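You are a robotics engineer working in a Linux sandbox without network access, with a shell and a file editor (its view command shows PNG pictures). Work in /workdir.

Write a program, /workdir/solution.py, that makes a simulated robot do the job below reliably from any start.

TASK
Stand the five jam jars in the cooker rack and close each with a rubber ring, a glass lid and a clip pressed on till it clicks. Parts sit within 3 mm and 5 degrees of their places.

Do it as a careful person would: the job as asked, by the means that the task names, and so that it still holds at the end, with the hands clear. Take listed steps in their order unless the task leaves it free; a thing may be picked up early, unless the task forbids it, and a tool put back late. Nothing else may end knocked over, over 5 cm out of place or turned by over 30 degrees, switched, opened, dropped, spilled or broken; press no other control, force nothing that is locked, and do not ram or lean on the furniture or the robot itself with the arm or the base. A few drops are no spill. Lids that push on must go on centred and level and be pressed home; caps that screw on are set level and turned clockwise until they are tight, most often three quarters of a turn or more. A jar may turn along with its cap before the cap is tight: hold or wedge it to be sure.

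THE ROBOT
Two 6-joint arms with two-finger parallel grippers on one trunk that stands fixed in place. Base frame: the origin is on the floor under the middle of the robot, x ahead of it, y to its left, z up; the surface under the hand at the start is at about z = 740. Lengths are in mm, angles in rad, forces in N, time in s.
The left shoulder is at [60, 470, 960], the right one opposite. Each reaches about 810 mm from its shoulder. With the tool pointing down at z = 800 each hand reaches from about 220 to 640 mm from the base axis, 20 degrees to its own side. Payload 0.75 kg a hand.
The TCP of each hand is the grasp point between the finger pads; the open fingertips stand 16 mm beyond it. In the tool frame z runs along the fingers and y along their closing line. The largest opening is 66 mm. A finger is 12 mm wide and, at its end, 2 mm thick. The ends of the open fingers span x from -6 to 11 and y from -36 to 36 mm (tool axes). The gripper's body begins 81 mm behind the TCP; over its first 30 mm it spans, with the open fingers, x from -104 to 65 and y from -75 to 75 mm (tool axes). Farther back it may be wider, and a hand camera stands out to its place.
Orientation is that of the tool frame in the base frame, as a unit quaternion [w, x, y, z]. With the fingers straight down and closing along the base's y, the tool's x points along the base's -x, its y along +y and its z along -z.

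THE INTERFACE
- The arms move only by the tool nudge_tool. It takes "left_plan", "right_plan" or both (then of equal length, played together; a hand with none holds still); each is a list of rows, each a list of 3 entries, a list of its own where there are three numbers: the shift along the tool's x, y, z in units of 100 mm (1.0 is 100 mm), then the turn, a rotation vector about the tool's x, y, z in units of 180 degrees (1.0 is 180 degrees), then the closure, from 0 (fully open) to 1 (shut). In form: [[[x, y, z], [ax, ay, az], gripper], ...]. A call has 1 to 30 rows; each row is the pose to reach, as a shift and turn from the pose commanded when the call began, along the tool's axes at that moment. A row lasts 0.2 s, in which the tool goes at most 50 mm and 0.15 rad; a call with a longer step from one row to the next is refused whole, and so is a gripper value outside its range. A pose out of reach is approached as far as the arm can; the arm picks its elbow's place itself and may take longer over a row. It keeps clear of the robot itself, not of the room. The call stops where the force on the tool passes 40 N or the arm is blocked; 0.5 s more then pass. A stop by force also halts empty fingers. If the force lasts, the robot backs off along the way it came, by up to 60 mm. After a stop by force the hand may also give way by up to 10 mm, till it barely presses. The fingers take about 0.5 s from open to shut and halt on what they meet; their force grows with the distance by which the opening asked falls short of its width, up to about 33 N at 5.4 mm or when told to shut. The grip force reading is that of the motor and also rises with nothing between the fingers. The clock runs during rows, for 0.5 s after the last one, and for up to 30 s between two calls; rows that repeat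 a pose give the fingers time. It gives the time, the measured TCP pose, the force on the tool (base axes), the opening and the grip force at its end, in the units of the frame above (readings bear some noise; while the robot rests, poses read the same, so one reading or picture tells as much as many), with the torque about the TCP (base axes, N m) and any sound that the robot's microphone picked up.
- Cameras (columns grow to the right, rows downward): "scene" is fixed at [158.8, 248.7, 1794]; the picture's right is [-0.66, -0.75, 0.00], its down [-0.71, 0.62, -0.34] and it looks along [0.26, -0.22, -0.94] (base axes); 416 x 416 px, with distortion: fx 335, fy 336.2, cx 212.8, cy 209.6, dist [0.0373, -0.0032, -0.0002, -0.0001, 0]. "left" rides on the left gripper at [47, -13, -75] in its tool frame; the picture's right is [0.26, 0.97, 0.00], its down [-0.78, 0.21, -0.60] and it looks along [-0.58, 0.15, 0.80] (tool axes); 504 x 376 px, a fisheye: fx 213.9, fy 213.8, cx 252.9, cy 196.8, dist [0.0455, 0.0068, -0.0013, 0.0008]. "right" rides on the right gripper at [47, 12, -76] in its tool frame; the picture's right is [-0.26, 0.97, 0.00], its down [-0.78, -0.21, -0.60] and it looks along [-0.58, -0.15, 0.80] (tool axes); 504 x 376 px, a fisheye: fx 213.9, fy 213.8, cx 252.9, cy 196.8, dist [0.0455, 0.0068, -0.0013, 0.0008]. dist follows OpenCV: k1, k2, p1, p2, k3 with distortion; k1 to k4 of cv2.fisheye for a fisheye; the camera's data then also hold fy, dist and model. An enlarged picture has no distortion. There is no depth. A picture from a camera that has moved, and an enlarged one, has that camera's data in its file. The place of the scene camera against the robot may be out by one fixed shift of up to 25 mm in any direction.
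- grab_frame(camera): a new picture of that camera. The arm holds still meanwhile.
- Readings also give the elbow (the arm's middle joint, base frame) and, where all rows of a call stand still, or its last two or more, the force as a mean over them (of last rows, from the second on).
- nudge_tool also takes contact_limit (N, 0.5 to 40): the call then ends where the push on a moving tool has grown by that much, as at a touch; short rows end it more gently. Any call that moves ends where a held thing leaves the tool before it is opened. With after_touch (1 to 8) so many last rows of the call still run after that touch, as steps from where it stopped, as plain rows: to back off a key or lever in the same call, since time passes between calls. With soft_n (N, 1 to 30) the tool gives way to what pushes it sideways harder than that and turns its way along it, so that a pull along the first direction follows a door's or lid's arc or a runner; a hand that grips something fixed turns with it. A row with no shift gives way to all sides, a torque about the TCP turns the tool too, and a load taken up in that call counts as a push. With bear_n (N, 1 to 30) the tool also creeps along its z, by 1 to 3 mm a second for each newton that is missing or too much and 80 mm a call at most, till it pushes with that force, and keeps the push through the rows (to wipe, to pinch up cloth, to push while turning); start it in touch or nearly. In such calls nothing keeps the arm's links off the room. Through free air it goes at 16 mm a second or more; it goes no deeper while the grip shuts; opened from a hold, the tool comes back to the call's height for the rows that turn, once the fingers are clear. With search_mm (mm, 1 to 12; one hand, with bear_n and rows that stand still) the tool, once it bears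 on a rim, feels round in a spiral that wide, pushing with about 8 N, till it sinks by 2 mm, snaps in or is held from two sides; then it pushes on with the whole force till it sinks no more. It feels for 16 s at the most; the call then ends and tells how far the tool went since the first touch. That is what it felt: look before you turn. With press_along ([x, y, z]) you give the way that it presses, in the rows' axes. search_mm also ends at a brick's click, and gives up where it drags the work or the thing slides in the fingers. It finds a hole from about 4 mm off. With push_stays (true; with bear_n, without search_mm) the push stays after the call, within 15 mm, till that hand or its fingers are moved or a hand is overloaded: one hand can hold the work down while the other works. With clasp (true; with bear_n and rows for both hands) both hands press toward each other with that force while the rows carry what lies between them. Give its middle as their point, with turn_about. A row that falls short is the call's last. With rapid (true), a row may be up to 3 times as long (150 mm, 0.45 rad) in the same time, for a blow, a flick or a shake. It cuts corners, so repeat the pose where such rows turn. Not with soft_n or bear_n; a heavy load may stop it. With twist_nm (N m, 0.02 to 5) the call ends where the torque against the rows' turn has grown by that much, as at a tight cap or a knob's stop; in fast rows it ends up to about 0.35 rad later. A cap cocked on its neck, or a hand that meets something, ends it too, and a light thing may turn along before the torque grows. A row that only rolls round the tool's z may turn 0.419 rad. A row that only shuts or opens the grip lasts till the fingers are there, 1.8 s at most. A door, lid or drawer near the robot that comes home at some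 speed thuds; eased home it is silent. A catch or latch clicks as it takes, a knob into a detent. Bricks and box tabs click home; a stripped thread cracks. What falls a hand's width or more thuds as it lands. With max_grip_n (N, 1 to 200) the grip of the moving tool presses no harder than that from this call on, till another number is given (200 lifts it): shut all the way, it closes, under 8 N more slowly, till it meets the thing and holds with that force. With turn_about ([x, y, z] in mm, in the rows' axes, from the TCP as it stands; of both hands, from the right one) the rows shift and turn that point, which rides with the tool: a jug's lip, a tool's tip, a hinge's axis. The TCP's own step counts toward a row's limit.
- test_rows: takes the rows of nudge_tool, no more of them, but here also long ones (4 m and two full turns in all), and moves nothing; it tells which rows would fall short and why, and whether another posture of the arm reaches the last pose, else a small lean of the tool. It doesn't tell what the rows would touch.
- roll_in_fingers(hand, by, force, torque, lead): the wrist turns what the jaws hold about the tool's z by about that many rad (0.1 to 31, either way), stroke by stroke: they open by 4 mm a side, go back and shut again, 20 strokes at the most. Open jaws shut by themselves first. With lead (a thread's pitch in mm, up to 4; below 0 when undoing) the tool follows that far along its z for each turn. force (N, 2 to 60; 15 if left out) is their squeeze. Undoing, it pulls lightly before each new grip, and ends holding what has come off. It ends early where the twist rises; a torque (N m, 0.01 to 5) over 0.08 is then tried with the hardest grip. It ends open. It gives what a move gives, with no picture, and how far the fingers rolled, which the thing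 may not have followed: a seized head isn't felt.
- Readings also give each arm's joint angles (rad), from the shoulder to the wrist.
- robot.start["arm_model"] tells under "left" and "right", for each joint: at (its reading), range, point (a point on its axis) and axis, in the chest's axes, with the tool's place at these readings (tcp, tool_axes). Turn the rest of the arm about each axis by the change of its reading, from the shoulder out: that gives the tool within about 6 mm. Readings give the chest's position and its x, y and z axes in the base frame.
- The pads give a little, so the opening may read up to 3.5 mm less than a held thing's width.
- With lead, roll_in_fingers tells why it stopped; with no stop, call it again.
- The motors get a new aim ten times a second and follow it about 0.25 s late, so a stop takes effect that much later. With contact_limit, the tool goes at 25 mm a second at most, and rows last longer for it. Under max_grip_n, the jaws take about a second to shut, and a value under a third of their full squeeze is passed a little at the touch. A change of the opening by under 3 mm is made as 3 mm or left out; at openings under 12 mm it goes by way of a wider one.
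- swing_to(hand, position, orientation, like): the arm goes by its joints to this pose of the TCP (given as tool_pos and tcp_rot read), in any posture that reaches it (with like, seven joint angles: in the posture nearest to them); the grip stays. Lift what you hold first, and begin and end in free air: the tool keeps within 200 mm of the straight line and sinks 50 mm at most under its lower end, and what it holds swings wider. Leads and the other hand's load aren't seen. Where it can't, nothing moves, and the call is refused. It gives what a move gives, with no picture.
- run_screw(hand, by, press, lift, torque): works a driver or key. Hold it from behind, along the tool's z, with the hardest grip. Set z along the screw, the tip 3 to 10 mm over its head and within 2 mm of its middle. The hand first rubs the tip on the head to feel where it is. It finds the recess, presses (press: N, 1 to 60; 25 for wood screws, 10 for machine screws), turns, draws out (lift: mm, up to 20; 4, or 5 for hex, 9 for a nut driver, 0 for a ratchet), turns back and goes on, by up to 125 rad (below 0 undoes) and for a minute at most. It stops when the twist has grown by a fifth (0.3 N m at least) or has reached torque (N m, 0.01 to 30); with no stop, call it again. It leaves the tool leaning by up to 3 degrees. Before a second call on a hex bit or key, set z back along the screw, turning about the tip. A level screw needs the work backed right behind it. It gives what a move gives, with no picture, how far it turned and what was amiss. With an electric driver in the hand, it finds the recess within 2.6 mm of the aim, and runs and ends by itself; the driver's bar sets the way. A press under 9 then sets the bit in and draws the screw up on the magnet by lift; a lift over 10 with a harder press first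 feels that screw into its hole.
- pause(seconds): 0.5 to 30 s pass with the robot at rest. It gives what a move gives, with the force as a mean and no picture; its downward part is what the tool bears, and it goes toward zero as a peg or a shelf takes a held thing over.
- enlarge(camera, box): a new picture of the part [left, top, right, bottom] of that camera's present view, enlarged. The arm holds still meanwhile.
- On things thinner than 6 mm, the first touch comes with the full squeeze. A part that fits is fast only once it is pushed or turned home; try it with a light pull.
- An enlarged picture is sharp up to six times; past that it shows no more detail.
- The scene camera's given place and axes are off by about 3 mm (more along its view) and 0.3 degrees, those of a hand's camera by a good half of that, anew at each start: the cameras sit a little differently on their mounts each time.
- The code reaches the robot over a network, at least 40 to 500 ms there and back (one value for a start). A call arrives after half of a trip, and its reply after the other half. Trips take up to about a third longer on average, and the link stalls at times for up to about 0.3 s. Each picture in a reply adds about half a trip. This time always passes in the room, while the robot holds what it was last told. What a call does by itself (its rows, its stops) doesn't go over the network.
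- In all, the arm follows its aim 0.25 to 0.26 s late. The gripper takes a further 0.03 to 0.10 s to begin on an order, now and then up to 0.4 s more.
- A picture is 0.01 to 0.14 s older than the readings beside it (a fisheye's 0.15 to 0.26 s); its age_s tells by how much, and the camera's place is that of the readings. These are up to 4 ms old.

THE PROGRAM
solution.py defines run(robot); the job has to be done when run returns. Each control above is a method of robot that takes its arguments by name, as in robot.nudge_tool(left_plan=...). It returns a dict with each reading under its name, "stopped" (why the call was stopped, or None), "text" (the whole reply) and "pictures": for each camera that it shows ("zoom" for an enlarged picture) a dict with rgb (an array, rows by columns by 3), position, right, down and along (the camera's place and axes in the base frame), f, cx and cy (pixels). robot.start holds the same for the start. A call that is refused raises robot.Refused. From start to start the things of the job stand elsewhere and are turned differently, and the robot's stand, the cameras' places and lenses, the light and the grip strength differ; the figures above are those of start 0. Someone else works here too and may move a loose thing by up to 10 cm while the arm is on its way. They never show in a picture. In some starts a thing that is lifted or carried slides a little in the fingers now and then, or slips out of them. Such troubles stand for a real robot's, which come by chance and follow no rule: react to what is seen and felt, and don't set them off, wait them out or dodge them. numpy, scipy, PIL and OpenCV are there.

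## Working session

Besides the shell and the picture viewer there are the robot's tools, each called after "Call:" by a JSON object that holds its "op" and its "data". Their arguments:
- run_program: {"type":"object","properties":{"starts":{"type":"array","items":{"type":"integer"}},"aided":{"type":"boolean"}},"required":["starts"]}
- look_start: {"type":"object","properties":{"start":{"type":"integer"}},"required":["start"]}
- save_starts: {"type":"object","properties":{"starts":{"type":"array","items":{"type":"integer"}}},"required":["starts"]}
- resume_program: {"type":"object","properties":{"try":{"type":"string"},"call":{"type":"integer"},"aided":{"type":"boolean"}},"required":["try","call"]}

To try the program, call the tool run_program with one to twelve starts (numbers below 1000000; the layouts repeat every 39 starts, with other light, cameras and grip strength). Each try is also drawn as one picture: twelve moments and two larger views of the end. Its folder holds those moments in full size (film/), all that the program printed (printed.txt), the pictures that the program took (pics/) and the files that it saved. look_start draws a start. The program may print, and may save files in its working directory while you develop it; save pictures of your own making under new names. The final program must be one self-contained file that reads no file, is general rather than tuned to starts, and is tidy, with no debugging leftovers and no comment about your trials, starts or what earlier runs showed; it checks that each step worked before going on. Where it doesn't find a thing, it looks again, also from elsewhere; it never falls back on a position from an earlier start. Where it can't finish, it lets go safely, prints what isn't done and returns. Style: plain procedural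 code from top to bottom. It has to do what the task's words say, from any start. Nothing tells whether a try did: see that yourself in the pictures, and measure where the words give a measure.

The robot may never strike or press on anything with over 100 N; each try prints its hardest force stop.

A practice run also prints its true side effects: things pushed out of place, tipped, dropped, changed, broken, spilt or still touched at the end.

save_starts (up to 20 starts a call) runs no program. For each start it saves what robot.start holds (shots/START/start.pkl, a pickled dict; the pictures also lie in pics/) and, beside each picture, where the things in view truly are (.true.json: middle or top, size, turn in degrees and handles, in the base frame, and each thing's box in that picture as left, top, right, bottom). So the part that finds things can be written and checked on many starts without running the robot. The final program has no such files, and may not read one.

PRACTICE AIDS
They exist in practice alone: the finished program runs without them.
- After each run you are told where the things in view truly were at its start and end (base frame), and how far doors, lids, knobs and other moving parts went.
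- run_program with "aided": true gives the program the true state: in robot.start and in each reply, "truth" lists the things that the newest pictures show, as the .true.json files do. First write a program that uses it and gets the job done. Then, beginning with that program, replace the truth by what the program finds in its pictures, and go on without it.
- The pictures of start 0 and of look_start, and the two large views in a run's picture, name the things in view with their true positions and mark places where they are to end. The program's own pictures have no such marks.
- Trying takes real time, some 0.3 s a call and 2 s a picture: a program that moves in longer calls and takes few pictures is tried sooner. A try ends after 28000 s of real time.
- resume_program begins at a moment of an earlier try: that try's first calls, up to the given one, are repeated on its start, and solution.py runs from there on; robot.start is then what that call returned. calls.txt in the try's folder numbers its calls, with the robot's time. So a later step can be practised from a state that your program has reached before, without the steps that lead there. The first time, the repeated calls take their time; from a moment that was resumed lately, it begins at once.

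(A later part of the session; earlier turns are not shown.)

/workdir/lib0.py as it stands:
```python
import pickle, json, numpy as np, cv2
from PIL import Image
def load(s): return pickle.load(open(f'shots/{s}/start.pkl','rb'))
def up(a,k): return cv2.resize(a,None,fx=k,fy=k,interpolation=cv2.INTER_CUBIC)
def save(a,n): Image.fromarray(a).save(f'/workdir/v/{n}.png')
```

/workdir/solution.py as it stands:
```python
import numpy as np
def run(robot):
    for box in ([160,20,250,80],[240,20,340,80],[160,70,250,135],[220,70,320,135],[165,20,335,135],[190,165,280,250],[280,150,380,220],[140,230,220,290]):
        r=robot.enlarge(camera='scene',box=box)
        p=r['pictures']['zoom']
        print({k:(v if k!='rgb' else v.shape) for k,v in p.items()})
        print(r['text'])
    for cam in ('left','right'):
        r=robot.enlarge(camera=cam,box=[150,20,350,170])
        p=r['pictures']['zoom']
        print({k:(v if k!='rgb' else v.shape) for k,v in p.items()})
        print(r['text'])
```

View /workdir/v/card.png

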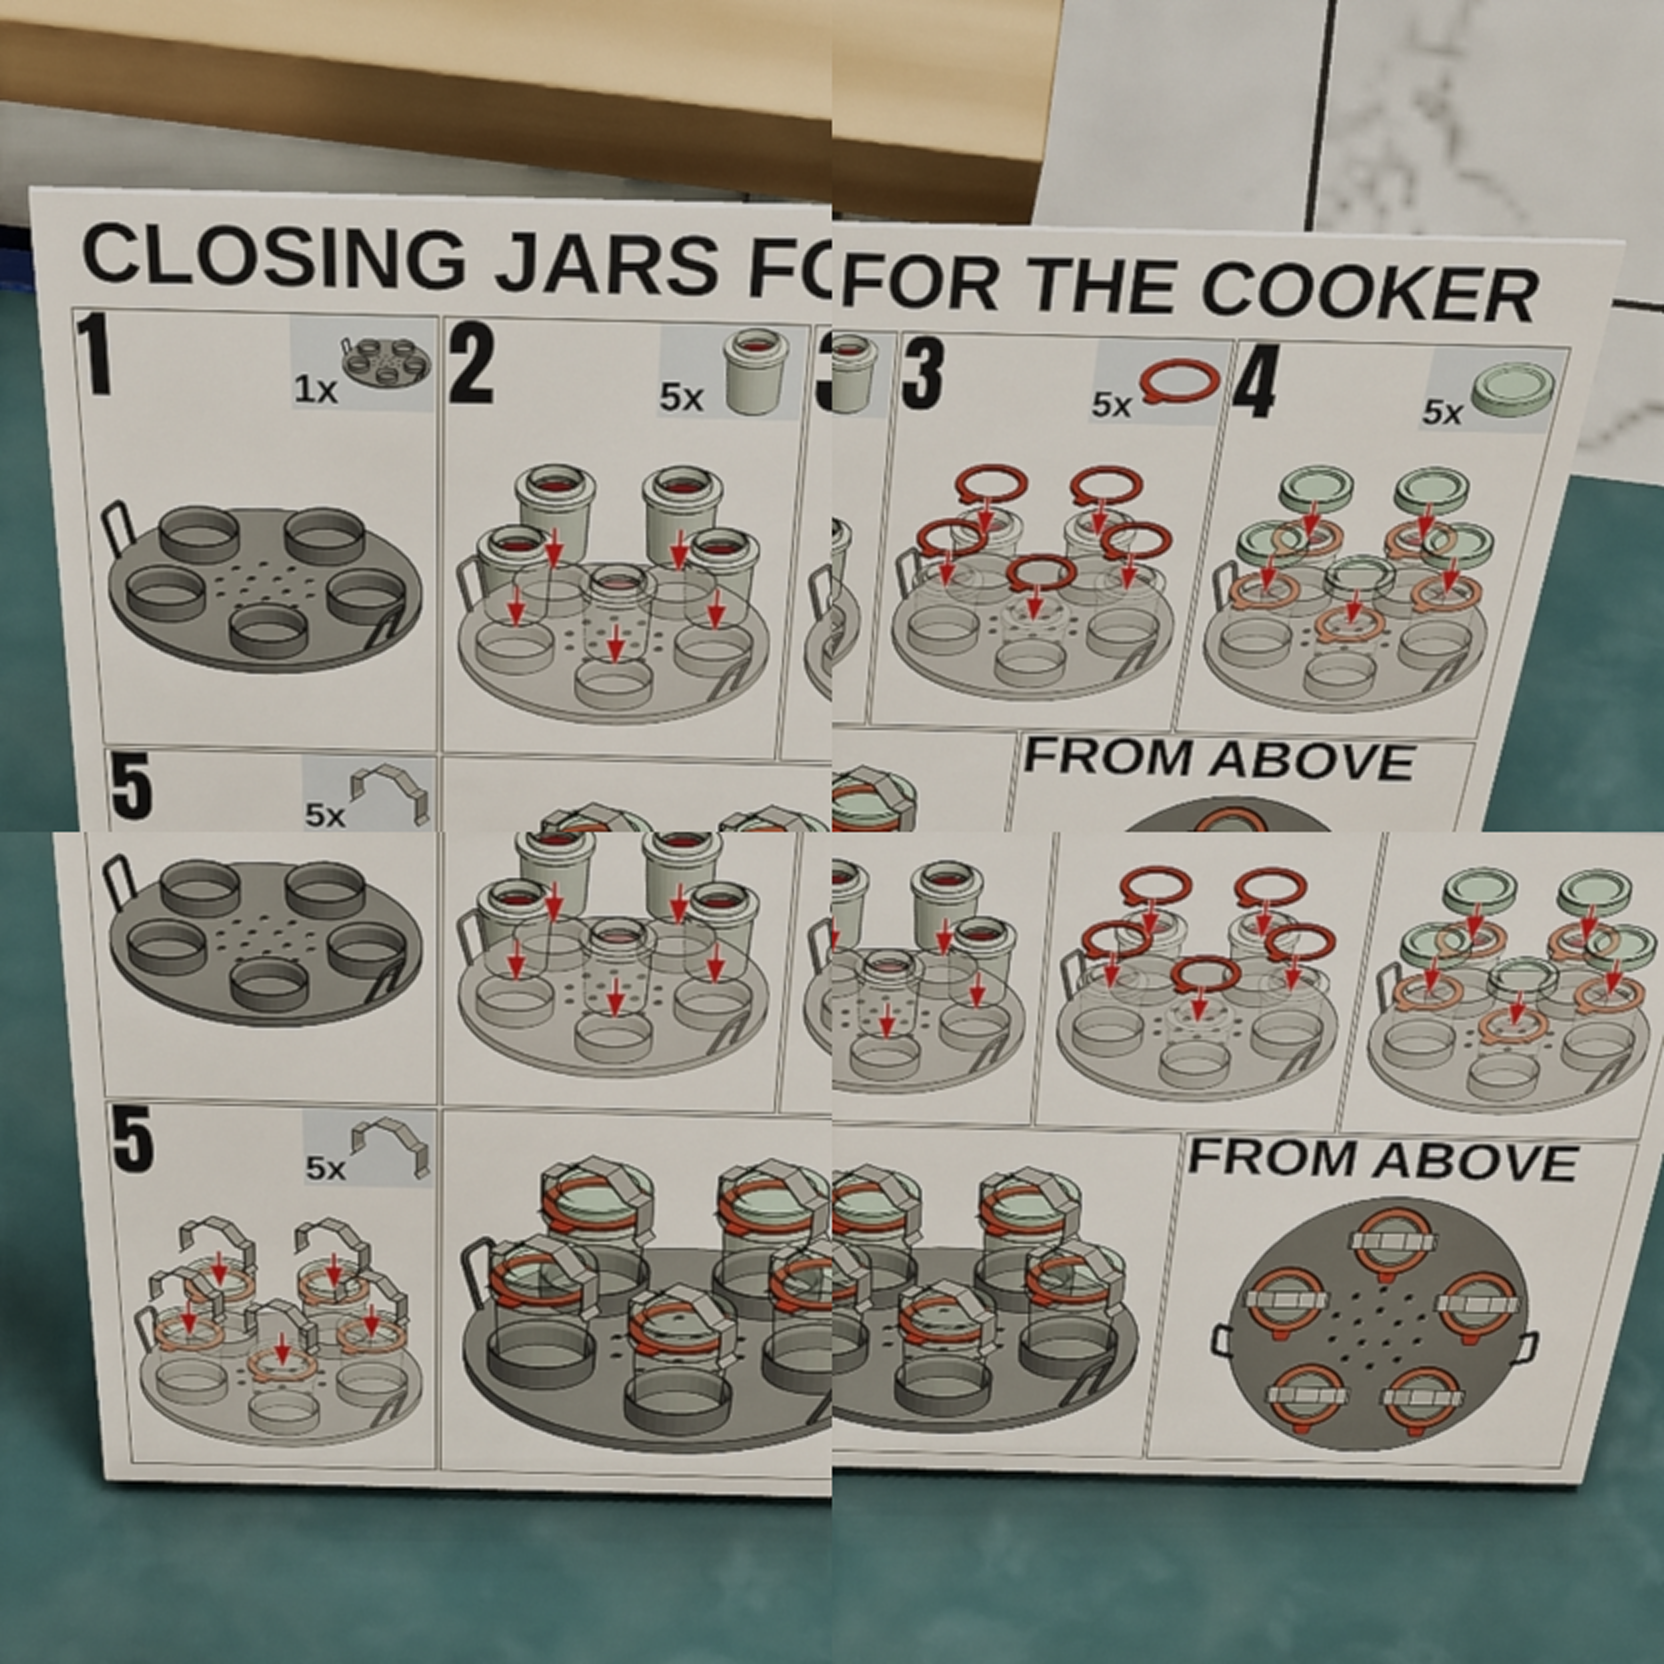

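View /workdir/v/parts.png

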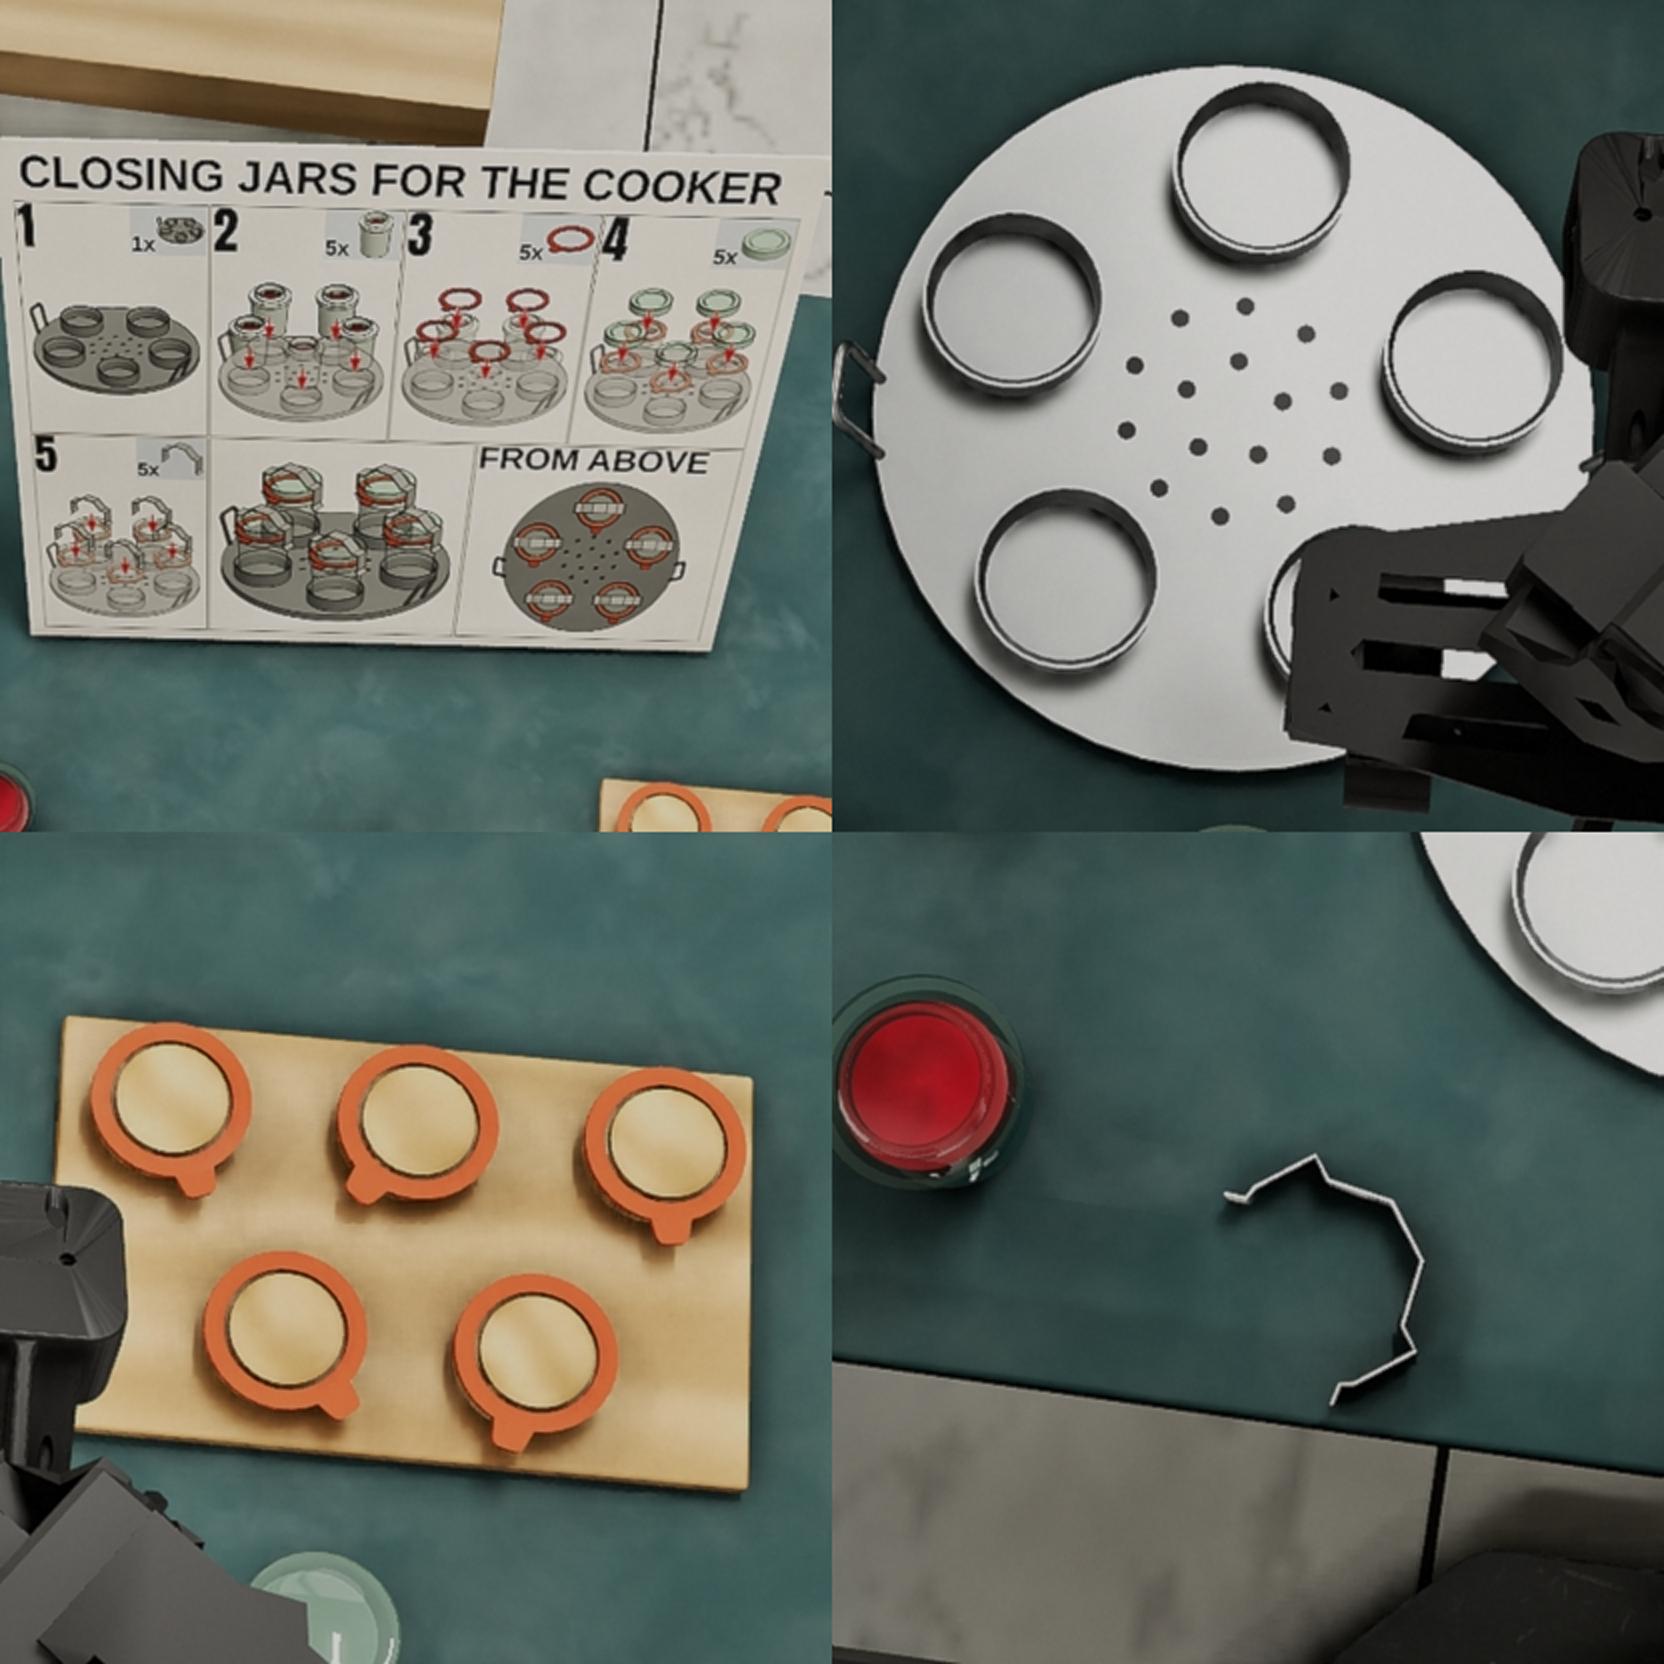

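View /workdir/runs/003_start6/film.png

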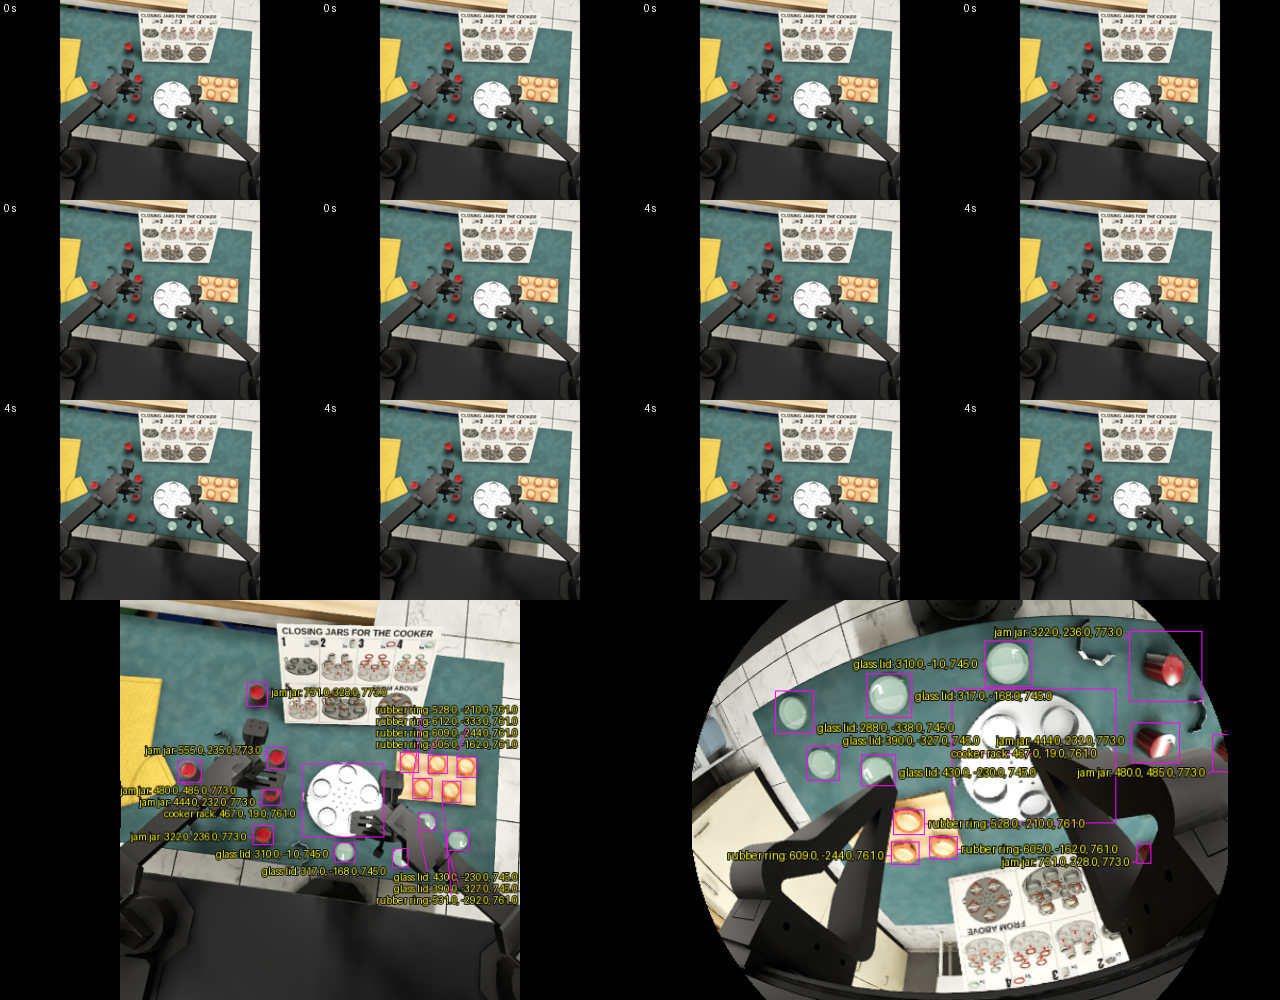

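```bash
cd /workdir; python3 -c "
from lib0 import *
rows=[]
for r in range(3,5):
    rows.append(np.hstack([load(r*4+c)['pictures']['scene']['rgb'] for c in range(4)]))
save(np.vstack(rows),'grid')
for s in range(20):
    names={}
    for c in ['scene','left','right']:
        for t in json.load(open(f'shots/{s}/pics/000_{c}.true.json'))['things']:
            names.setdefault(t['name'],set()).add((int(t['centre'][0]),int(t['centre'][1])))
    print(s,'J',sorted(names['jam jar']),'L',sorted(names['glass lid']),'R',sorted(names['rubber ring']))
"; python3 -c "
import cv2,scipy,numpy; print(cv2.__version__,scipy.__version__,numpy.__version__)
import matplotlib"
```

```text
0 J [(439, 215), (454, 409), (630, 169), (666, 344), (759, 385)] L [(328, -246), (335, -422), (378, -335), (424, -220), (685, -357)] R [(509, -356), (512, -274), (586, -403), (590, -315), (592, -232)]
1 J [(324, 123), (368, 249), (466, 303), (538, 426), (553, 202)] L [(271, -198), (311, -433), (377, -224), (400, -421), (428, -300)] R [(512, -292), (517, -374), (587, -242), (593, -324), (599, -413)]
2 J [(330, 211), (420, 290), (462, 489), (560, 451), (571, 280)] L [(301, -131), (305, 40), (310, -388), (322, -292), (388, -186)] R [(491, -337), (493, -254), (569, -382), (571, -293), (571, -211)]
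3 J [(325, 260), (518, 352), (626, 313), (655, 420), (786, 409)] L [(361, 1), (364, -161), (381, -349), (445, -210), (463, -112)] R [(565, -289), (565, -207), (643, -162), (644, -333), (644, -244)]
4 J [(377, 153), (446, 311), (532, 322), (648, 327), (707, 208)] L [(231, -50), (244, -325), (254, -176), (337, -213), (340, -374)] R [(450, -350), (463, -269), (522, -405), (535, -318), (547, -236)]
5 J [(386, 336), (526, 173), (560, 296), (689, 157), (698, 369)] L [(306, -128), (323, -273), (407, -363), (412, -453), (428, -264)] R [(514, -420), (516, -338), (593, -465), (594, -376), (594, -294)]
6 J [(322, 236), (444, 232), (480, 485), (555, 235), (751, 328)] L [(288, -338), (310, -1), (317, -168), (390, -327), (430, -230)] R [(528, -210), (531, -292), (605, -162), (609, -244), (612, -333)]
7 J [(379, 371), (487, 504), (519, 273), (579, 509), (786, 411)] L [(316, -241), (319, -111), (352, -337), (407, -181), (428, -286)] R [(510, -251), (512, -168), (589, -296), (590, -207), (590, -125)]
8 J [(313, 66), (535, 171), (637, 312), (670, 210), (770, 285)] L [(352, -22), (371, -283), (373, -421), (464, -358), (473, -234)] R [(567, -357), (569, -275), (645, -402), (647, -314), (647, -231)]
9 J [(298, 482), (362, 391), (408, 484), (442, 326), (600, 374)] L [(306, 86), (316, -66), (338, -284), (404, -85), (429, -268)] R [(522, -211), (526, -129), (599, -259), (603, -170), (605, -88)]
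10 J [(309, 337), (489, 290), (518, 404), (532, 484), (669, 394)] L [(310, -84), (323, -379), (325, -231), (418, -164), (427, -282)] R [(524, -228), (529, -310), (599, -178), (605, -260), (611, -349)]
11 J [(417, 264), (482, 429), (582, 309), (583, 411), (622, 192)] L [(288, -104), (338, -227), (353, -9), (374, -361), (433, -176)] R [(537, -231), (538, -314), (615, -186), (617, -357), (617, -268)]
12 J [(366, 97), (425, 390), (565, 344), (674, 291), (764, 299)] L [(368, -306), (370, -82), (385, -197), (467, -331), (475, -245)] R [(573, -246), (577, -328), (648, -197), (654, -279), (659, -367)]
13 J [(285, 318), (376, 310), (529, 194), (613, 405), (705, 312)] L [(304, -138), (308, -268), (308, 69), (407, -384), (411, -245)] R [(522, -287), (526, -369), (599, -239), (603, -321), (606, -410)]
14 J [(395, 334), (408, 236), (566, 244), (591, 414), (694, 210)] L [(316, -453), (316, -361), (319, -222), (427, -386), (429, -259)] R [(519, -292), (527, -374), (593, -240), (602, -321), (611, -410)]
15 J [(298, -15), (374, 304), (385, 440), (586, 171), (639, 300)] L [(301, -107), (369, -450), (372, -223), (391, -325), (728, -348)] R [(498, -372), (502, -290), (574, -420), (579, -332), (583, -249)]
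16 J [(476, 441), (497, 226), (580, 359), (605, 223), (704, 286)] L [(261, -120), (302, -444), (313, -220), (329, -339), (428, -300)] R [(519, -298), (523, -380), (594, -249), (600, -331), (605, -419)]
17 J [(305, 282), (410, 311), (424, 142), (500, 428), (619, 230)] L [(247, -355), (250, -150), (257, -259), (294, -473), (346, -389)] R [(450, -439), (455, -356), (528, -486), (532, -398), (535, -315)]
18 J [(314, 122), (353, 243), (484, 244), (610, 215), (661, 467)] L [(299, -141), (312, -233), (378, -356), (417, -209), (712, -254)] R [(510, -307), (511, -225), (589, -351), (589, -180), (590, -263)]
19 J [(297, 152), (298, 236), (476, 292), (576, 318), (592, 151)] L [(318, -200), (337, -405), (347, -285), (428, -214), (707, -386)] R [(514, -334), (514, -251), (593, -378), (593, -289), (593, -207)]
4.12.0 1.16.1 2.3.5Traceback (most recent call last):
  File "<string>", line 3, in <module>
    import matplotlib
ModuleNotFoundError: No module named 'matplotlib'
```

View /workdir/v/grid.png

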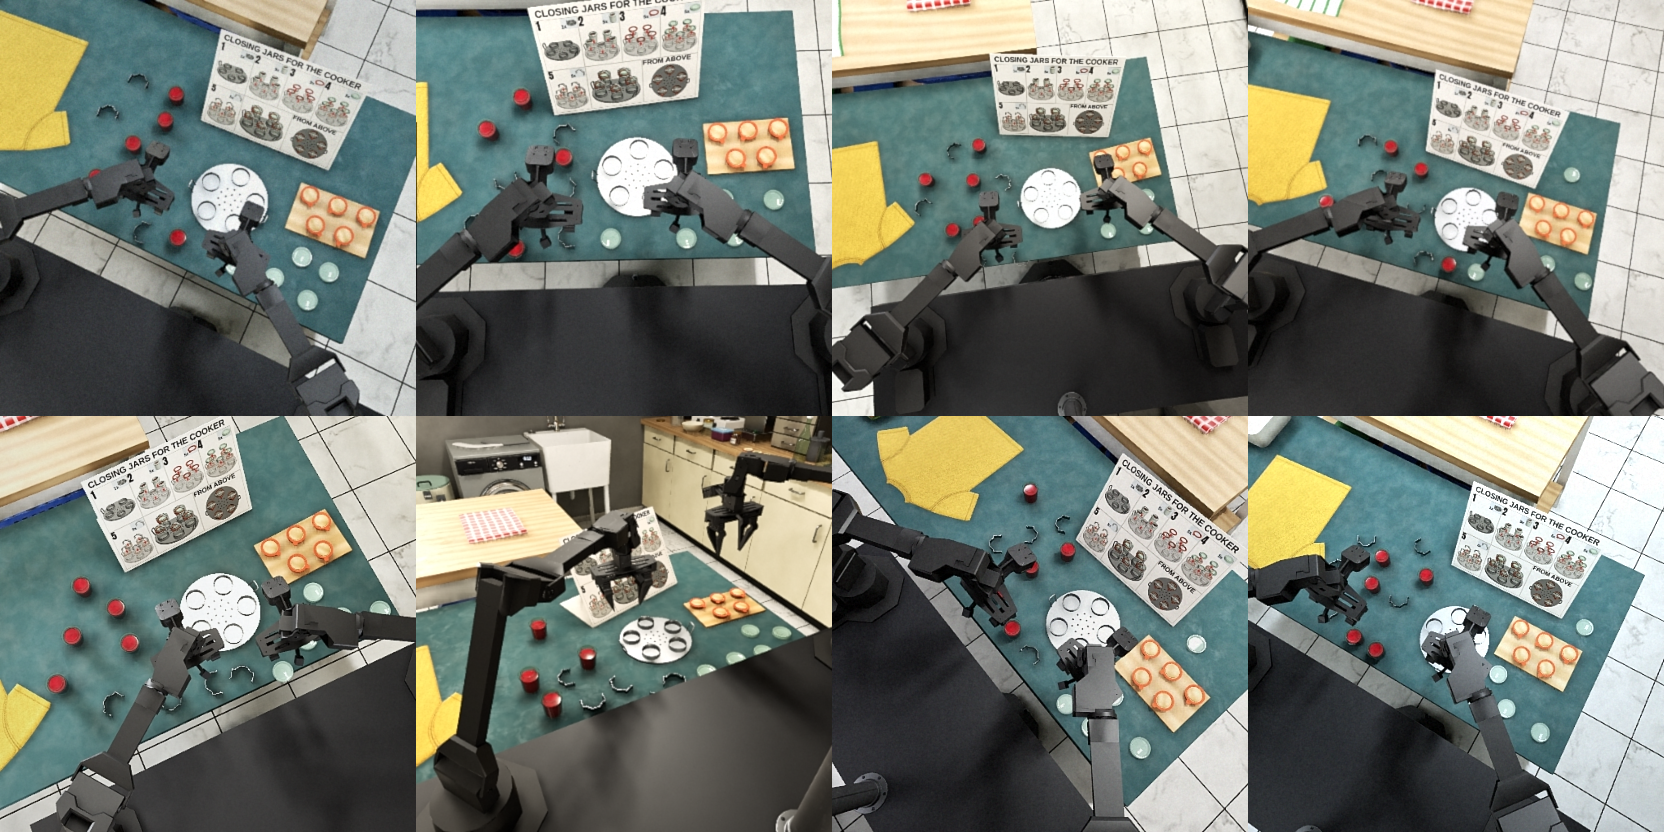

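```bash
cd /workdir; cat > dev_base.py <<'E'
import numpy as np, cv2, pickle, os, time
from scipy.spatial.transform import Rotation as Rot
LOG=[]
def rotq(q): return Rot.from_quat([q[1],q[2],q[3],q[0]]).as_matrix()
def quat(R):
    q=Rot.from_matrix(R).as_quat(); return [float(q[3]),float(q[0]),float(q[1]),float(q[2])]
def rv(v): return Rot.from_rotvec(v).as_matrix()
DOWN=np.diag([-1.,1,-1])
def down(yaw=0,pitch=0,roll=0):
    return rv([0,0,np.radians(yaw)])@DOWN@rv([0,np.radians(pitch),0])@rv([np.radians(roll),0,0])
S={'last':None,'grip':{'left':0.,'right':0.}}
def note(kind,r,**kw):
    e={k:v for k,v in r.items() if k not in('pictures','arm_model')}
    e['pics']={c:{k:v for k,v in p.items()} for c,p in r.get('pictures',{}).items()}
    e['kind']=kind; e.update(kw); LOG.append(e)
    if 'left_tool_pos' in r: S['last']=r
    return r
def dump(name='log.pkl'): pickle.dump(LOG,open(name,'wb'))
def pose(h): r=S['last']; return np.array(r[h+'_tool_pos']),rotq(r[h+'_tcp_rot'])
def rel(robot,h,dp,dr=(0,0,0),grip=None,step=30,hold=0,**kw):
    dp=np.array(dp,float); dr=np.array(dr,float)
    if grip is not None: S['grip'][h]=grip
    n=int(max(1,np.ceil(np.linalg.norm(dp)/step),np.ceil(np.linalg.norm(dr)/0.14)))
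    rows=[[list(map(float,dp*(i+1)/n/100)),list(map(float,dr*(i+1)/n/np.pi)),S['grip'][h]] for i in range(n)]
    rows+=[rows[-1]]*hold
    return note('nudge',robot.nudge_tool(**{h+'_plan':rows},**kw),hand=h,dp=dp,dr=dr)
def goto(robot,h,p,R,n=1,**kw):
    for i in range(n):
        p0,R0=pose(h)
        r=rel(robot,h,R0.T@(np.array(p)-p0),Rot.from_matrix(R0.T@R).as_rotvec(),**kw)
    return r
def err(h,p,R):
    p0,R0=pose(h); return np.round(p0-p,1),np.round(np.degrees(Rot.from_matrix(R0@R.T).as_rotvec()),2)
E
cat dev_base.py > solution.py; cat >> solution.py <<'E'
def run(robot):
    print(os.getcwd(),os.path.exists('/workdir/dev_base.py'))
    note('start',robot.start)
    r=note('swing',robot.swing_to(hand='right',position=[250,-520,1000],orientation=quat(down())))
    print(r['text']); print(r.keys())
    r=note('swing',robot.swing_to(hand='left',position=[250,560,1000],orientation=quat(down())))
    note('grab',robot.grab_frame(camera='scene'))
    r=note('zoom',robot.enlarge(camera='scene',box=[190,165,280,250]))
    print(r.keys(), r.get('truth'))
    for box in ([190,165,240,215],[230,165,280,215],[190,200,240,250],[230,200,280,250]):
        note('zoom',robot.enlarge(camera='scene',box=box))
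    h='left'
    P=np.array([420,100,900.]); R=down()
    for i in range(4):
        r=goto(robot,h,P,R); print(err(h,P,R),r['time'],list(r['pictures'].keys()))
    print(r['text'])
    for d in [(1,0,0)]*6+[(-1,0,0)]*8+[(0,1,0)]*6+[(0,-1,0)]*8+[(0,0,1)]*6+[(0,0,-1)]*8:
        r=rel(robot,h,d); print(d,err(h,P,R),r['left_force'],r['left_joint angles'])
    dump()
E
```

```text
(no output)
```

Call:
{"op": "run_program", "data": {"starts": [6], "aided": true}}

```text
start 6: the program ran to its end; ended at 53 s after 54 calls; force stops 0; side effects: none; picture: runs/004_start6/film.png
truly, at the start (base frame, mm): cooker rack middle [467.0, 19.0, 761.0], turned -89.0 degrees; jam jar middle [480.0, 485.0, 773.0], turned -49.0 degrees; rubber ring middle [605.0, -162.0, 761.0], turned -68.0 degrees; glass lid middle [317.0, -168.0, 745.0], turned -137.0 degrees; jam jar middle [751.0, 328.0, 773.0], turned 145.0 degrees; rubber ring middle [609.0, -244.0, 761.0], turned -123.0 degrees; glass lid middle [430.0, -230.0, 745.0], turned -112.0 degrees; jam jar middle [555.0, 235.0, 773.0], turned 65.0 degrees; rubber ring middle [612.0, -333.0, 761.0], turned -83.0 degrees; glass lid middle [390.0, -327.0, 745.0], turned -131.0 degrees; jam jar middle [322.0, 236.0, 773.0], turned 9.0 degrees; rubber ring middle [528.0, -210.0, 761.0], turned -48.0 degrees; glass lid middle [310.0, -1.0, 745.0], turned 179.0 degrees; jam jar middle [444.0, 232.0, 773.0], turned 167.0 degrees; rubber ring middle [531.0, -292.0, 761.0], turned -103.0 degrees; glass lid middle [288.0, -338.0, 745.0], turned -141.0 degrees
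truly, at the end (base frame, mm): cooker rack middle [467.0, 19.0, 761.0], turned -89.0 degrees; jam jar middle [480.0, 485.0, 773.0], turned -49.0 degrees; rubber ring middle [605.0, -162.0, 761.0], turned -68.0 degrees; glass lid middle [317.0, -168.0, 745.0], turned -137.0 degrees; jam jar middle [751.0, 328.0, 773.0], turned 145.0 degrees; rubber ring middle [609.0, -244.0, 761.0], turned -123.0 degrees; glass lid middle [430.0, -230.0, 745.0], turned -112.0 degrees; jam jar middle [555.0, 235.0, 773.0], turned 65.0 degrees; rubber ring middle [612.0, -333.0, 761.0], turned -83.0 degrees; glass lid middle [390.0, -327.0, 745.0], turned -131.0 degrees; jam jar middle [322.0, 236.0, 773.0], turned 9.0 degrees; rubber ring middle [528.0, -210.0, 761.0], turned -48.0 degrees; glass lid middle [310.0, -1.0, 745.0], turned 179.0 degrees; jam jar middle [444.0, 232.0, 773.0], turned 167.0 degrees; rubber ring middle [531.0, -292.0, 761.0], turned -103.0 degrees; glass lid middle [288.0, -338.0, 745.0], turned -141.0 degrees
, 0) (array([-4.8,  4.3, -6.5]), array([ 0.46,  0.46, -0.34])) [-1.4, 1.0, -0.3] [0.799, 0.618, 0.0, 1.211, 0.0, 1.326, 0.792]
(0, -1, 0) (array([-3.8,  3. , -3.9]), array([ 0.34,  0.34, -0.46])) [-2.7, 2.6, -0.8] [0.801, 0.618, 0.0, 1.203, 0.0, 1.33, 0.792]
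(0, -1, 0) (array([-2.9,  2.3, -2. ]), array([ 0.23,  0.11, -0.34])) [-2.7, 4.5, -0.6] [0.801, 0.618, 0.0, 1.196, 0.0, 1.332, 0.792]
(0, -1, 0) (array([-2.4,  1.8, -1. ]), array([ 0.11,  0.11, -0.34])) [-3.9, 3.6, -0.7] [0.801, 0.618, 0.0, 1.192, 0.0, 1.333, 0.792]
(0, -1, 0) (array([-2.5,  1.4, -0.1]), array([ 0.11,  0.11, -0.34])) [-4.1, 3.4, 0.2] [0.801, 0.618, 0.0, 1.19, 0.0, 1.337, 0.792]
(0, 0, 1) (array([-2.1,  0.9,  0. ]), array([ 0.  ,  0.  , -0.46])) [-3.2, 3.8, 0.5] [0.801, 0.618, 0.0, 1.189, 0.0, 1.333, 0.792]
(0, 0, 1) (array([-2. ,  0.7, -0.3]), array([ 0.  , -0.11, -0.46])) [-2.6, 1.9, 0.1] [0.801, 0.618, 0.0, 1.189, 0.0, 1.333, 0.792]
(0, 0, 1) (array([-1.6,  0.4, -1.7]), array([ 0.  , -0.11, -0.46])) [-2.5, 4.0, -0.4] [0.801, 0.621, 0.0, 1.189, 0.0, 1.33, 0.792]
(0, 0, 1) (array([-1.1, -0.7, -1.8]), array([-0.23, -0.23, -0.34])) [-1.6, 1.8, 0.0] [0.801, 0.621, 0.0, 1.189, 0.0, 1.326, 0.792]
(0, 0, 1) (array([-1. , -0.6, -3. ]), array([-0.23, -0.23, -0.34])) [-1.2, 2.8, 0.7] [0.801, 0.625, 0.0, 1.189, 0.0, 1.325, 0.792]
(0, 0, 1) (array([-0.6, -1. , -4.1]), array([-0.23, -0.34, -0.34])) [-0.7, 2.4, 0.8] [0.801, 0.627, 0.0, 1.189, 0.0, 1.321, 0.794]
(0, 0, -1) (array([-0.6, -1. , -4.3]), array([-0.23, -0.34, -0.34])) [-0.7, 1.9, 0.5] [0.801, 0.627, 0.0, 1.189, 0.0, 1.321, 0.794]
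(0, 0, -1) (array([-0.9, -0.9, -4.4]), array([-0.23, -0.23, -0.34])) [-0.7, 1.0, -0.1] [0.801, 0.627, 0.0, 1.189, 0.0, 1.323, 0.794]
(0, 0, -1) (array([-1.6, -0.4, -4.2]), array([ 0.  ,  0.  , -0.34])) [-0.6, 1.1, 0.0] [0.801, 0.627, 0.0, 1.189, 0.0, 1.326, 0.794]
(0, 0, -1) (array([-2.4,  0.1, -4.4]), array([ 0.23,  0.11, -0.46])) [-2.5, 3.4, -0.7] [0.803, 0.627, 0.0, 1.189, 0.0, 1.33, 0.794]
(0, 0, -1) (array([-2.5,  0.2, -4.3]), array([ 0.23,  0.11, -0.46])) [-0.6, 1.1, 0.2] [0.803, 0.627, 0.0, 1.187, 0.0, 1.332, 0.794]
(0, 0, -1) (array([-2.8,  0.4, -4.2]), array([ 0.34,  0.23, -0.46])) [-1.7, 1.4, -0.1] [0.803, 0.627, 0.0, 1.187, 0.0, 1.333, 0.794]
(0, 0, -1) (array([-2.3,  0.4, -2.6]), array([ 0.34,  0.23, -0.46])) [-2.4, 2.9, -1.1] [0.803, 0.627, 0.0, 1.182, 0.0, 1.34, 0.794]
(0, 0, -1) (array([-2.7,  0.3, -2. ]), array([ 0.34,  0.34, -0.34])) [-3.3, 3.5, -0.2] [0.803, 0.627, 0.0, 1.18, 0.0, 1.344, 0.794]
```

```bash
cd /workdir; d=$(ls -d runs/* | tail -1); ls $d $d/pics | head -40; cut -c1-400 $d/printed.txt
```

```text
runs/004_start6:
calls.txt
film
film.png
log.pkl
pics
printed.txt
solution.py

runs/004_start6/pics:
000_left.json
000_left.png
000_right.json
000_right.png
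000_scene.json
000_scene.png
003_scene.json
003_scene.png
004_zoom.json
004_zoom.png
005_zoom.json
005_zoom.png
006_zoom.json
006_zoom.png
007_zoom.json
007_zoom.png
008_zoom.json
008_zoom.png
/workdir/runs/004_start6 True
time: 2.2
left_tool_pos: [416.7, 242.4, 996.8]
left_tcp_rot: [-0.009, 0.002, 1.0, 0.005]
left_force: [0.2, -0.2, -0.3]
left_moment: [0.04, 0.01, 0.05]
left_finger_gap: 66.1
left_grasp_force: 0.1
left_joint angles: [0.567, 0.243, 0.0, 1.464, 0.002, 1.456, 0.562]
left_elbow: [170.1, 400.1, 1237.2]
right_tool_pos: [250.1, -518.2, 998.0]
right_tcp_rot: [-0.007, -0.002, 1.0, 0.003]
right_force: [2.5, 0.5, 1.9]
right_moment: [0.03, 0.02, -0.06]
right_finger_gap: 66.1
right_grasp_force: 0.0
right_joint angles: [-0.25, -0.515, 0.0, 2.264, 0.0, 1.41, -0.253]
right_elbow: [-33.0, -446.1, 1250.0]
chest position: [-0.3, 0.2, 960.0]
chest axes: [[1.0, -0.0001, 0.0], [0.0001, 1.0, 0.0], [0.0, 0.0, 1.0]]
dict_keys(['stopped', 'text', 'time', 'left_tool_pos', 'left_tcp_rot', 'left_force', 'left_moment', 'left_finger_gap', 'left_grasp_force', 'left_joint angles', 'left_elbow', 'right_tool_pos', 'right_tcp_rot', 'right_force', 'right_moment', 'right_finger_gap', 'right_grasp_force', 'right_joint angles', 'right_elbow', 'chest position', 'chest axes', 'truth', 'pictures'])
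dict_keys(['stopped', 'text', '4.63 times; it has an f, cx and cy of its own', 'truth', 'pictures']) [{'name': 'cooker rack', 'centre': [467.0, 19.0, 761.0], 'size': [250.0, 224.0, 42.0], 'yaw': -89.0, 'tilt': 0, 'foot_top_z': [740.0, 782.0]}, {'name': 'jam jar', 'centre': [480.0, 485.0, 773.0], 'size': [56.0, 56.0, 66.0], 'yaw': -49.0, 'tilt': 0, 'foot_top_z': [740.0, 806.0]}, {'name': 'rubber ri
(array([ 1.6,  7.7, -4.6]), array([1.26, 0.11, 0.23])) 10.4 []
(array([ 1.1, -0.4, -0.2]), array([0.34, 0.11, 0.11])) 11.4 []
(array([ 1.9, -1.8, -2. ]), array([-0.11, -0.23,  0.11])) 12.3 []
(array([-0.5,  0.6, -6.1]), array([0.46, 0.34, 0.  ])) 13.3 []
time: 13.3
left_tool_pos: [419.5, 100.6, 893.9]
left_tcp_rot: [-0.003, 0.0, 1.0, 0.004]
left_force: [3.7, -4.0, -0.5]
left_moment: [0.06, 0.04, -0.01]
left_finger_gap: 66.1
left_grasp_force: 0.0
left_joint angles: [0.799, 0.635, 0.0, 1.178, 0.0, 1.335, 0.799]
left_elbow: [218.0, 307.9, 1166.0]
right_tool_pos: [249.1, -518.7, 996.9]
right_tcp_rot: [-0.008, -0.002, 1.0, 0.003]
right_force: [1.0, -0.2, 0.4]
right_moment: [-0.01, 0.03, -0.05]
right_finger_gap: 66.1
right_grasp_force: 0.2
right_joint angles: [-0.253, -0.518, 0.0, 2.269, 0.0, 1.408, -0.257]
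right_elbow: [-33.7, -446.1, 1250.0]
left joints allow a turn about the tool's z of: [3.84, -2.269]
chest position: [-0.3, 0.2, 960.0]
chest axes: [[1.0, 0.0, 0.0], [0.0, 1.0, 0.0], [0.0, 0.0, 1.0]]
(1, 0, 0) (array([-2.8,  0.9, -8.9]), array([ 0.57,  0.57, -0.11])) [5.0, -4.0, -0.8] [0.803, 0.635, 0.0, 1.189, 0.0, 1.332, 0.799]
(1, 0, 0) (array([-4.3,  0.5, -9.1]), array([ 0.69,  0.57, -0.34])) [6.1, -5.3, -0.1] [0.805, 0.634, 0.0, 1.194, 0.0, 1.33, 0.799]
(1, 0, 0) (array([-4.6,  0.6, -8.6]), array([ 0.57,  0.46, -0.34])) [5.2, -4.1, 0.1] [0.805, 0.632, 0.0, 1.194, 0.0, 1.33, 0.799]
(1, 0, 0) (array([-6.3,  1.6, -9.2]), array([ 0.69,  0.57, -0.34])) [4.5, -4.3, -0.6] [0.806, 0.627, 0.0, 1.206, 0.0, 1.325, 0.799]
(1, 0, 0) (array([-7.9,  1.6, -9.6]), array([ 0.69,  0.57, -0.46])) [5.2, -4.4, -1.0] [0.808, 0.623, 0.0, 1.213, 0.0, 1.321, 0.801]
(1, 0, 0) (array([-8.3,  1.6, -9. ]), array([ 0.69,  0.57, -0.34])) [4.8, -5.9, -0.6] [0.808, 0.621, 0.0, 1.215, 0.0, 1.321, 0.801]
(-1, 0, 0) (array([-8.4,  1.6, -8.8]), array([ 0.69,  0.57, -0.34])) [3.2, -2.0, -1.2] [0.808, 0.62, 0.0, 1.215, 0.0, 1.321, 0.801]
(-1, 0, 0) (array([-8.6,  1.6, -8.7]), array([ 0.69,  0.57, -0.34])) [0.2, -0.1, -1.5] [0.808, 0.62, 0.0, 1.215, 0.0, 1.323, 0.801]
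(-1, 0, 0) (array([-8.4,  1.9, -8.5]), array([ 0.69,  0.57, -0.34])) [-0.1, 1.0, -1.7] [0.81, 0.62, 0.0, 1.215, 0.0, 1.325, 0.803]
(-1, 0, 0) (array([-8.4,  1.9, -8.2]), array([ 0.8 ,  0.69, -0.46])) [-0.9, 1.5, -1.6] [0.81, 0.62, 0.0, 1.215, 0.0, 1.326, 0.803]
(-1, 0, 0) (array([-7.8,  0.7, -5.9]), array([ 0.57,  0.46, -0.46])) [-2.3, 1.9, -2.3] [0.81, 0.62, 0.0, 1.206, 0.0, 1.328, 0.803]
(-1, 0, 0) (array([-7.6,  0.5, -5.5]), array([ 0.57,  0.46, -0.46])) [-2.1, 1.2, -1.8] [0.81, 0.62, 0.0, 1.206, 0.0, 1.328, 0.803]
(-1, 0, 0) (array([-6.1, -0.9, -3.1]), array([ 0.23,  0.23, -0.34])) [-3.4, 3.7, -0.2] [0.81, 0.62, 0.0, 1.197, 0.0, 1.33, 0.803]
(-1, 0, 0) (array([-5.7, -1.3, -2.6]), array([ 0.23,  0.11, -0.34])) [-3.1, 2.6, -0.2] [0.81, 0.62, 0.0, 1.194, 0.0, 1.332, 0.801]
(0, 1, 0) (array([-5.3, -1.6, -2.5]), array([ 0.11,  0.  , -0.46])) [2.5, -1.4, 0.8] [0.808, 0.62, 0.0, 1.194, 0.0, 1.33, 0.801]
(0, 1, 0) (array([-5.3, -1.5, -2.6]), array([ 0.11,  0.  , -0.46])) [1.8, -3.2, 1.0] [0.808, 0.62, 0.0, 1.196, 0.0, 1.328, 0.801]
(0, 1, 0) (array([-5.6,  0.1, -4.2]), array([ 0.34,  0.23, -0.34])) [2.6, -3.3, -0.1] [0.806, 0.62, 0.0, 1.201, 0.0, 1.328, 0.799]
(0, 1, 0) (array([-5.2,  1. , -4.9]), array([ 0.34,  0.23, -0.34])) [3.3, -3.8, 0.0] [0.805, 0.62, 0.0, 1.203, 0.0, 1.325, 0.798]
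(0, 1, 0) (array([-6.2,  2.6, -7.1]), array([ 0.46,  0.34, -0.34])) [4.9, -5.2, -0.3] [0.805, 0.62, 0.0, 1.211, 0.0, 1.323, 0.796]
(0, 1, 0) (array([-4.9,  4. , -7.5]), array([ 0.46,  0.34, -0.34])) [4.1, -4.0, -0.1] [0.801, 0.62, 0.0, 1.213, 0.0, 1.321, 0.792]
(0, -1, 0) (array([-4.9,  4.1, -7.4]), array([ 0.46,  0.34, -0.34])) [2.3, -3.8, -0.5] [0.801, 0.618, 0.0, 1.213, 0.0, 1.321, 0.792]
(0, -1, 0) (array([-4.9,  4.1, -7.3]), array([ 0.46,  0.34, -0.34])) [1.0, -1.2, 0.5] [0.801, 0.618, 0.0, 1.213, 0.0, 1.321, 0.792]
(0, -1, 0) (array([-5. ,  4.5, -6.9]), array([ 0.57,  0.46, -0.34])) [-2.3, 3.0, -1.7] [0.801, 0.618, 0.0, 1.213, 0.0, 1.325, 0.792]
(0, -1, 0) (array([-4.8,  4.3, -6.5]), array([ 0.46,  0.46, -0.34])) [-1.4, 1.0, -0.3] [0.799, 0.618, 0.0, 1.211, 0.0, 1.326, 0.792]
(0, -1, 0) (array([-3.8,  3. , -3.9]), array([ 0.34,  0.34, -0.46])) [-2.7, 2.6, -0.8] [0.801, 0.618, 0.0, 1.203, 0.0, 1.33, 0.792]
(0, -1, 0) (array([-2.9,  2.3, -2. ]), array([ 0.23,  0.11, -0.34])) [-2.7, 4.5, -0.6] [0.801, 0.618, 0.0, 1.196, 0.0, 1.332, 0.792]
(0, -1, 0) (array([-2.4,  1.8, -1. ]), array([ 0.11,  0.11, -0.34])) [-3.9, 3.6, -0.7] [0.801, 0.618, 0.0, 1.192, 0.0, 1.333, 0.792]
(0, -1, 0) (array([-2.5,  1.4, -0.1]), array([ 0.11,  0.11, -0.34])) [-4.1, 3.4, 0.2] [0.801, 0.618, 0.0, 1.19, 0.0, 1.337, 0.792]
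(0, 0, 1) (array([-2.1,  0.9,  0. ]), array([ 0.  ,  0.  , -0.46])) [-3.2, 3.8, 0.5] [0.801, 0.618, 0.0, 1.189, 0.0, 1.333, 0.792]
(0, 0, 1) (array([-2. ,  0.7, -0.3]), array([ 0.  , -0.11, -0.46])) [-2.6, 1.9, 0.1] [0.801, 0.618, 0.0, 1.189, 0.0, 1.333, 0.792]
(0, 0, 1) (array([-1.6,  0.4, -1.7]), array([ 0.  , -0.11, -0.46])) [-2.5, 4.0, -0.4] [0.801, 0.621, 0.0, 1.189, 0.0, 1.33, 0.792]
(0, 0, 1) (array([-1.1, -0.7, -1.8]), array([-0.23, -0.23, -0.34])) [-1.6, 1.8, 0.0] [0.801, 0.621, 0.0, 1.189, 0.0, 1.326, 0.792]
(0, 0, 1) (array([-1. , -0.6, -3. ]), array([-0.23, -0.23, -0.34])) [-1.2, 2.8, 0.7] [0.801, 0.625, 0.0, 1.189, 0.0, 1.325, 0.792]
(0, 0, 1) (array([-0.6, -1. , -4.1]), array([-0.23, -0.34, -0.34])) [-0.7, 2.4, 0.8] [0.801, 0.627, 0.0, 1.189, 0.0, 1.321, 0.794]
(0, 0, -1) (array([-0.6, -1. , -4.3]), array([-0.23, -0.34, -0.34])) [-0.7, 1.9, 0.5] [0.801, 0.627, 0.0, 1.189, 0.0, 1.321, 0.794]
(0, 0, -1) (array([-0.9, -0.9, -4.4]), array([-0.23, -0.23, -0.34])) [-0.7, 1.0, -0.1] [0.801, 0.627, 0.0, 1.189, 0.0, 1.323, 0.794]
(0, 0, -1) (array([-1.6, -0.4, -4.2]), array([ 0.  ,  0.  , -0.34])) [-0.6, 1.1, 0.0] [0.801, 0.627, 0.0, 1.189, 0.0, 1.326, 0.794]
(0, 0, -1) (array([-2.4,  0.1, -4.4]), array([ 0.23,  0.11, -0.46])) [-2.5, 3.4, -0.7] [0.803, 0.627, 0.0, 1.189, 0.0, 1.33, 0.794]
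(0, 0, -1) (array([-2.5,  0.2, -4.3]), array([ 0.23,  0.11, -0.46])) [-0.6, 1.1, 0.2] [0.803, 0.627, 0.0, 1.187, 0.0, 1.332, 0.794]
(0, 0, -1) (array([-2.8,  0.4, -4.2]), array([ 0.34,  0.23, -0.46])) [-1.7, 1.4, -0.1] [0.803, 0.627, 0.0, 1.187, 0.0, 1.333, 0.794]
(0, 0, -1) (array([-2.3,  0.4, -2.6]), array([ 0.34,  0.23, -0.46])) [-2.4, 2.9, -1.1] [0.803, 0.627, 0.0, 1.182, 0.0, 1.34, 0.794]
(0, 0, -1) (array([-2.7,  0.3, -2. ]), array([ 0.34,  0.34, -0.34])) [-3.3, 3.5, -0.2] [0.803, 0.627, 0.0, 1.18, 0.0, 1.344, 0.794]
```

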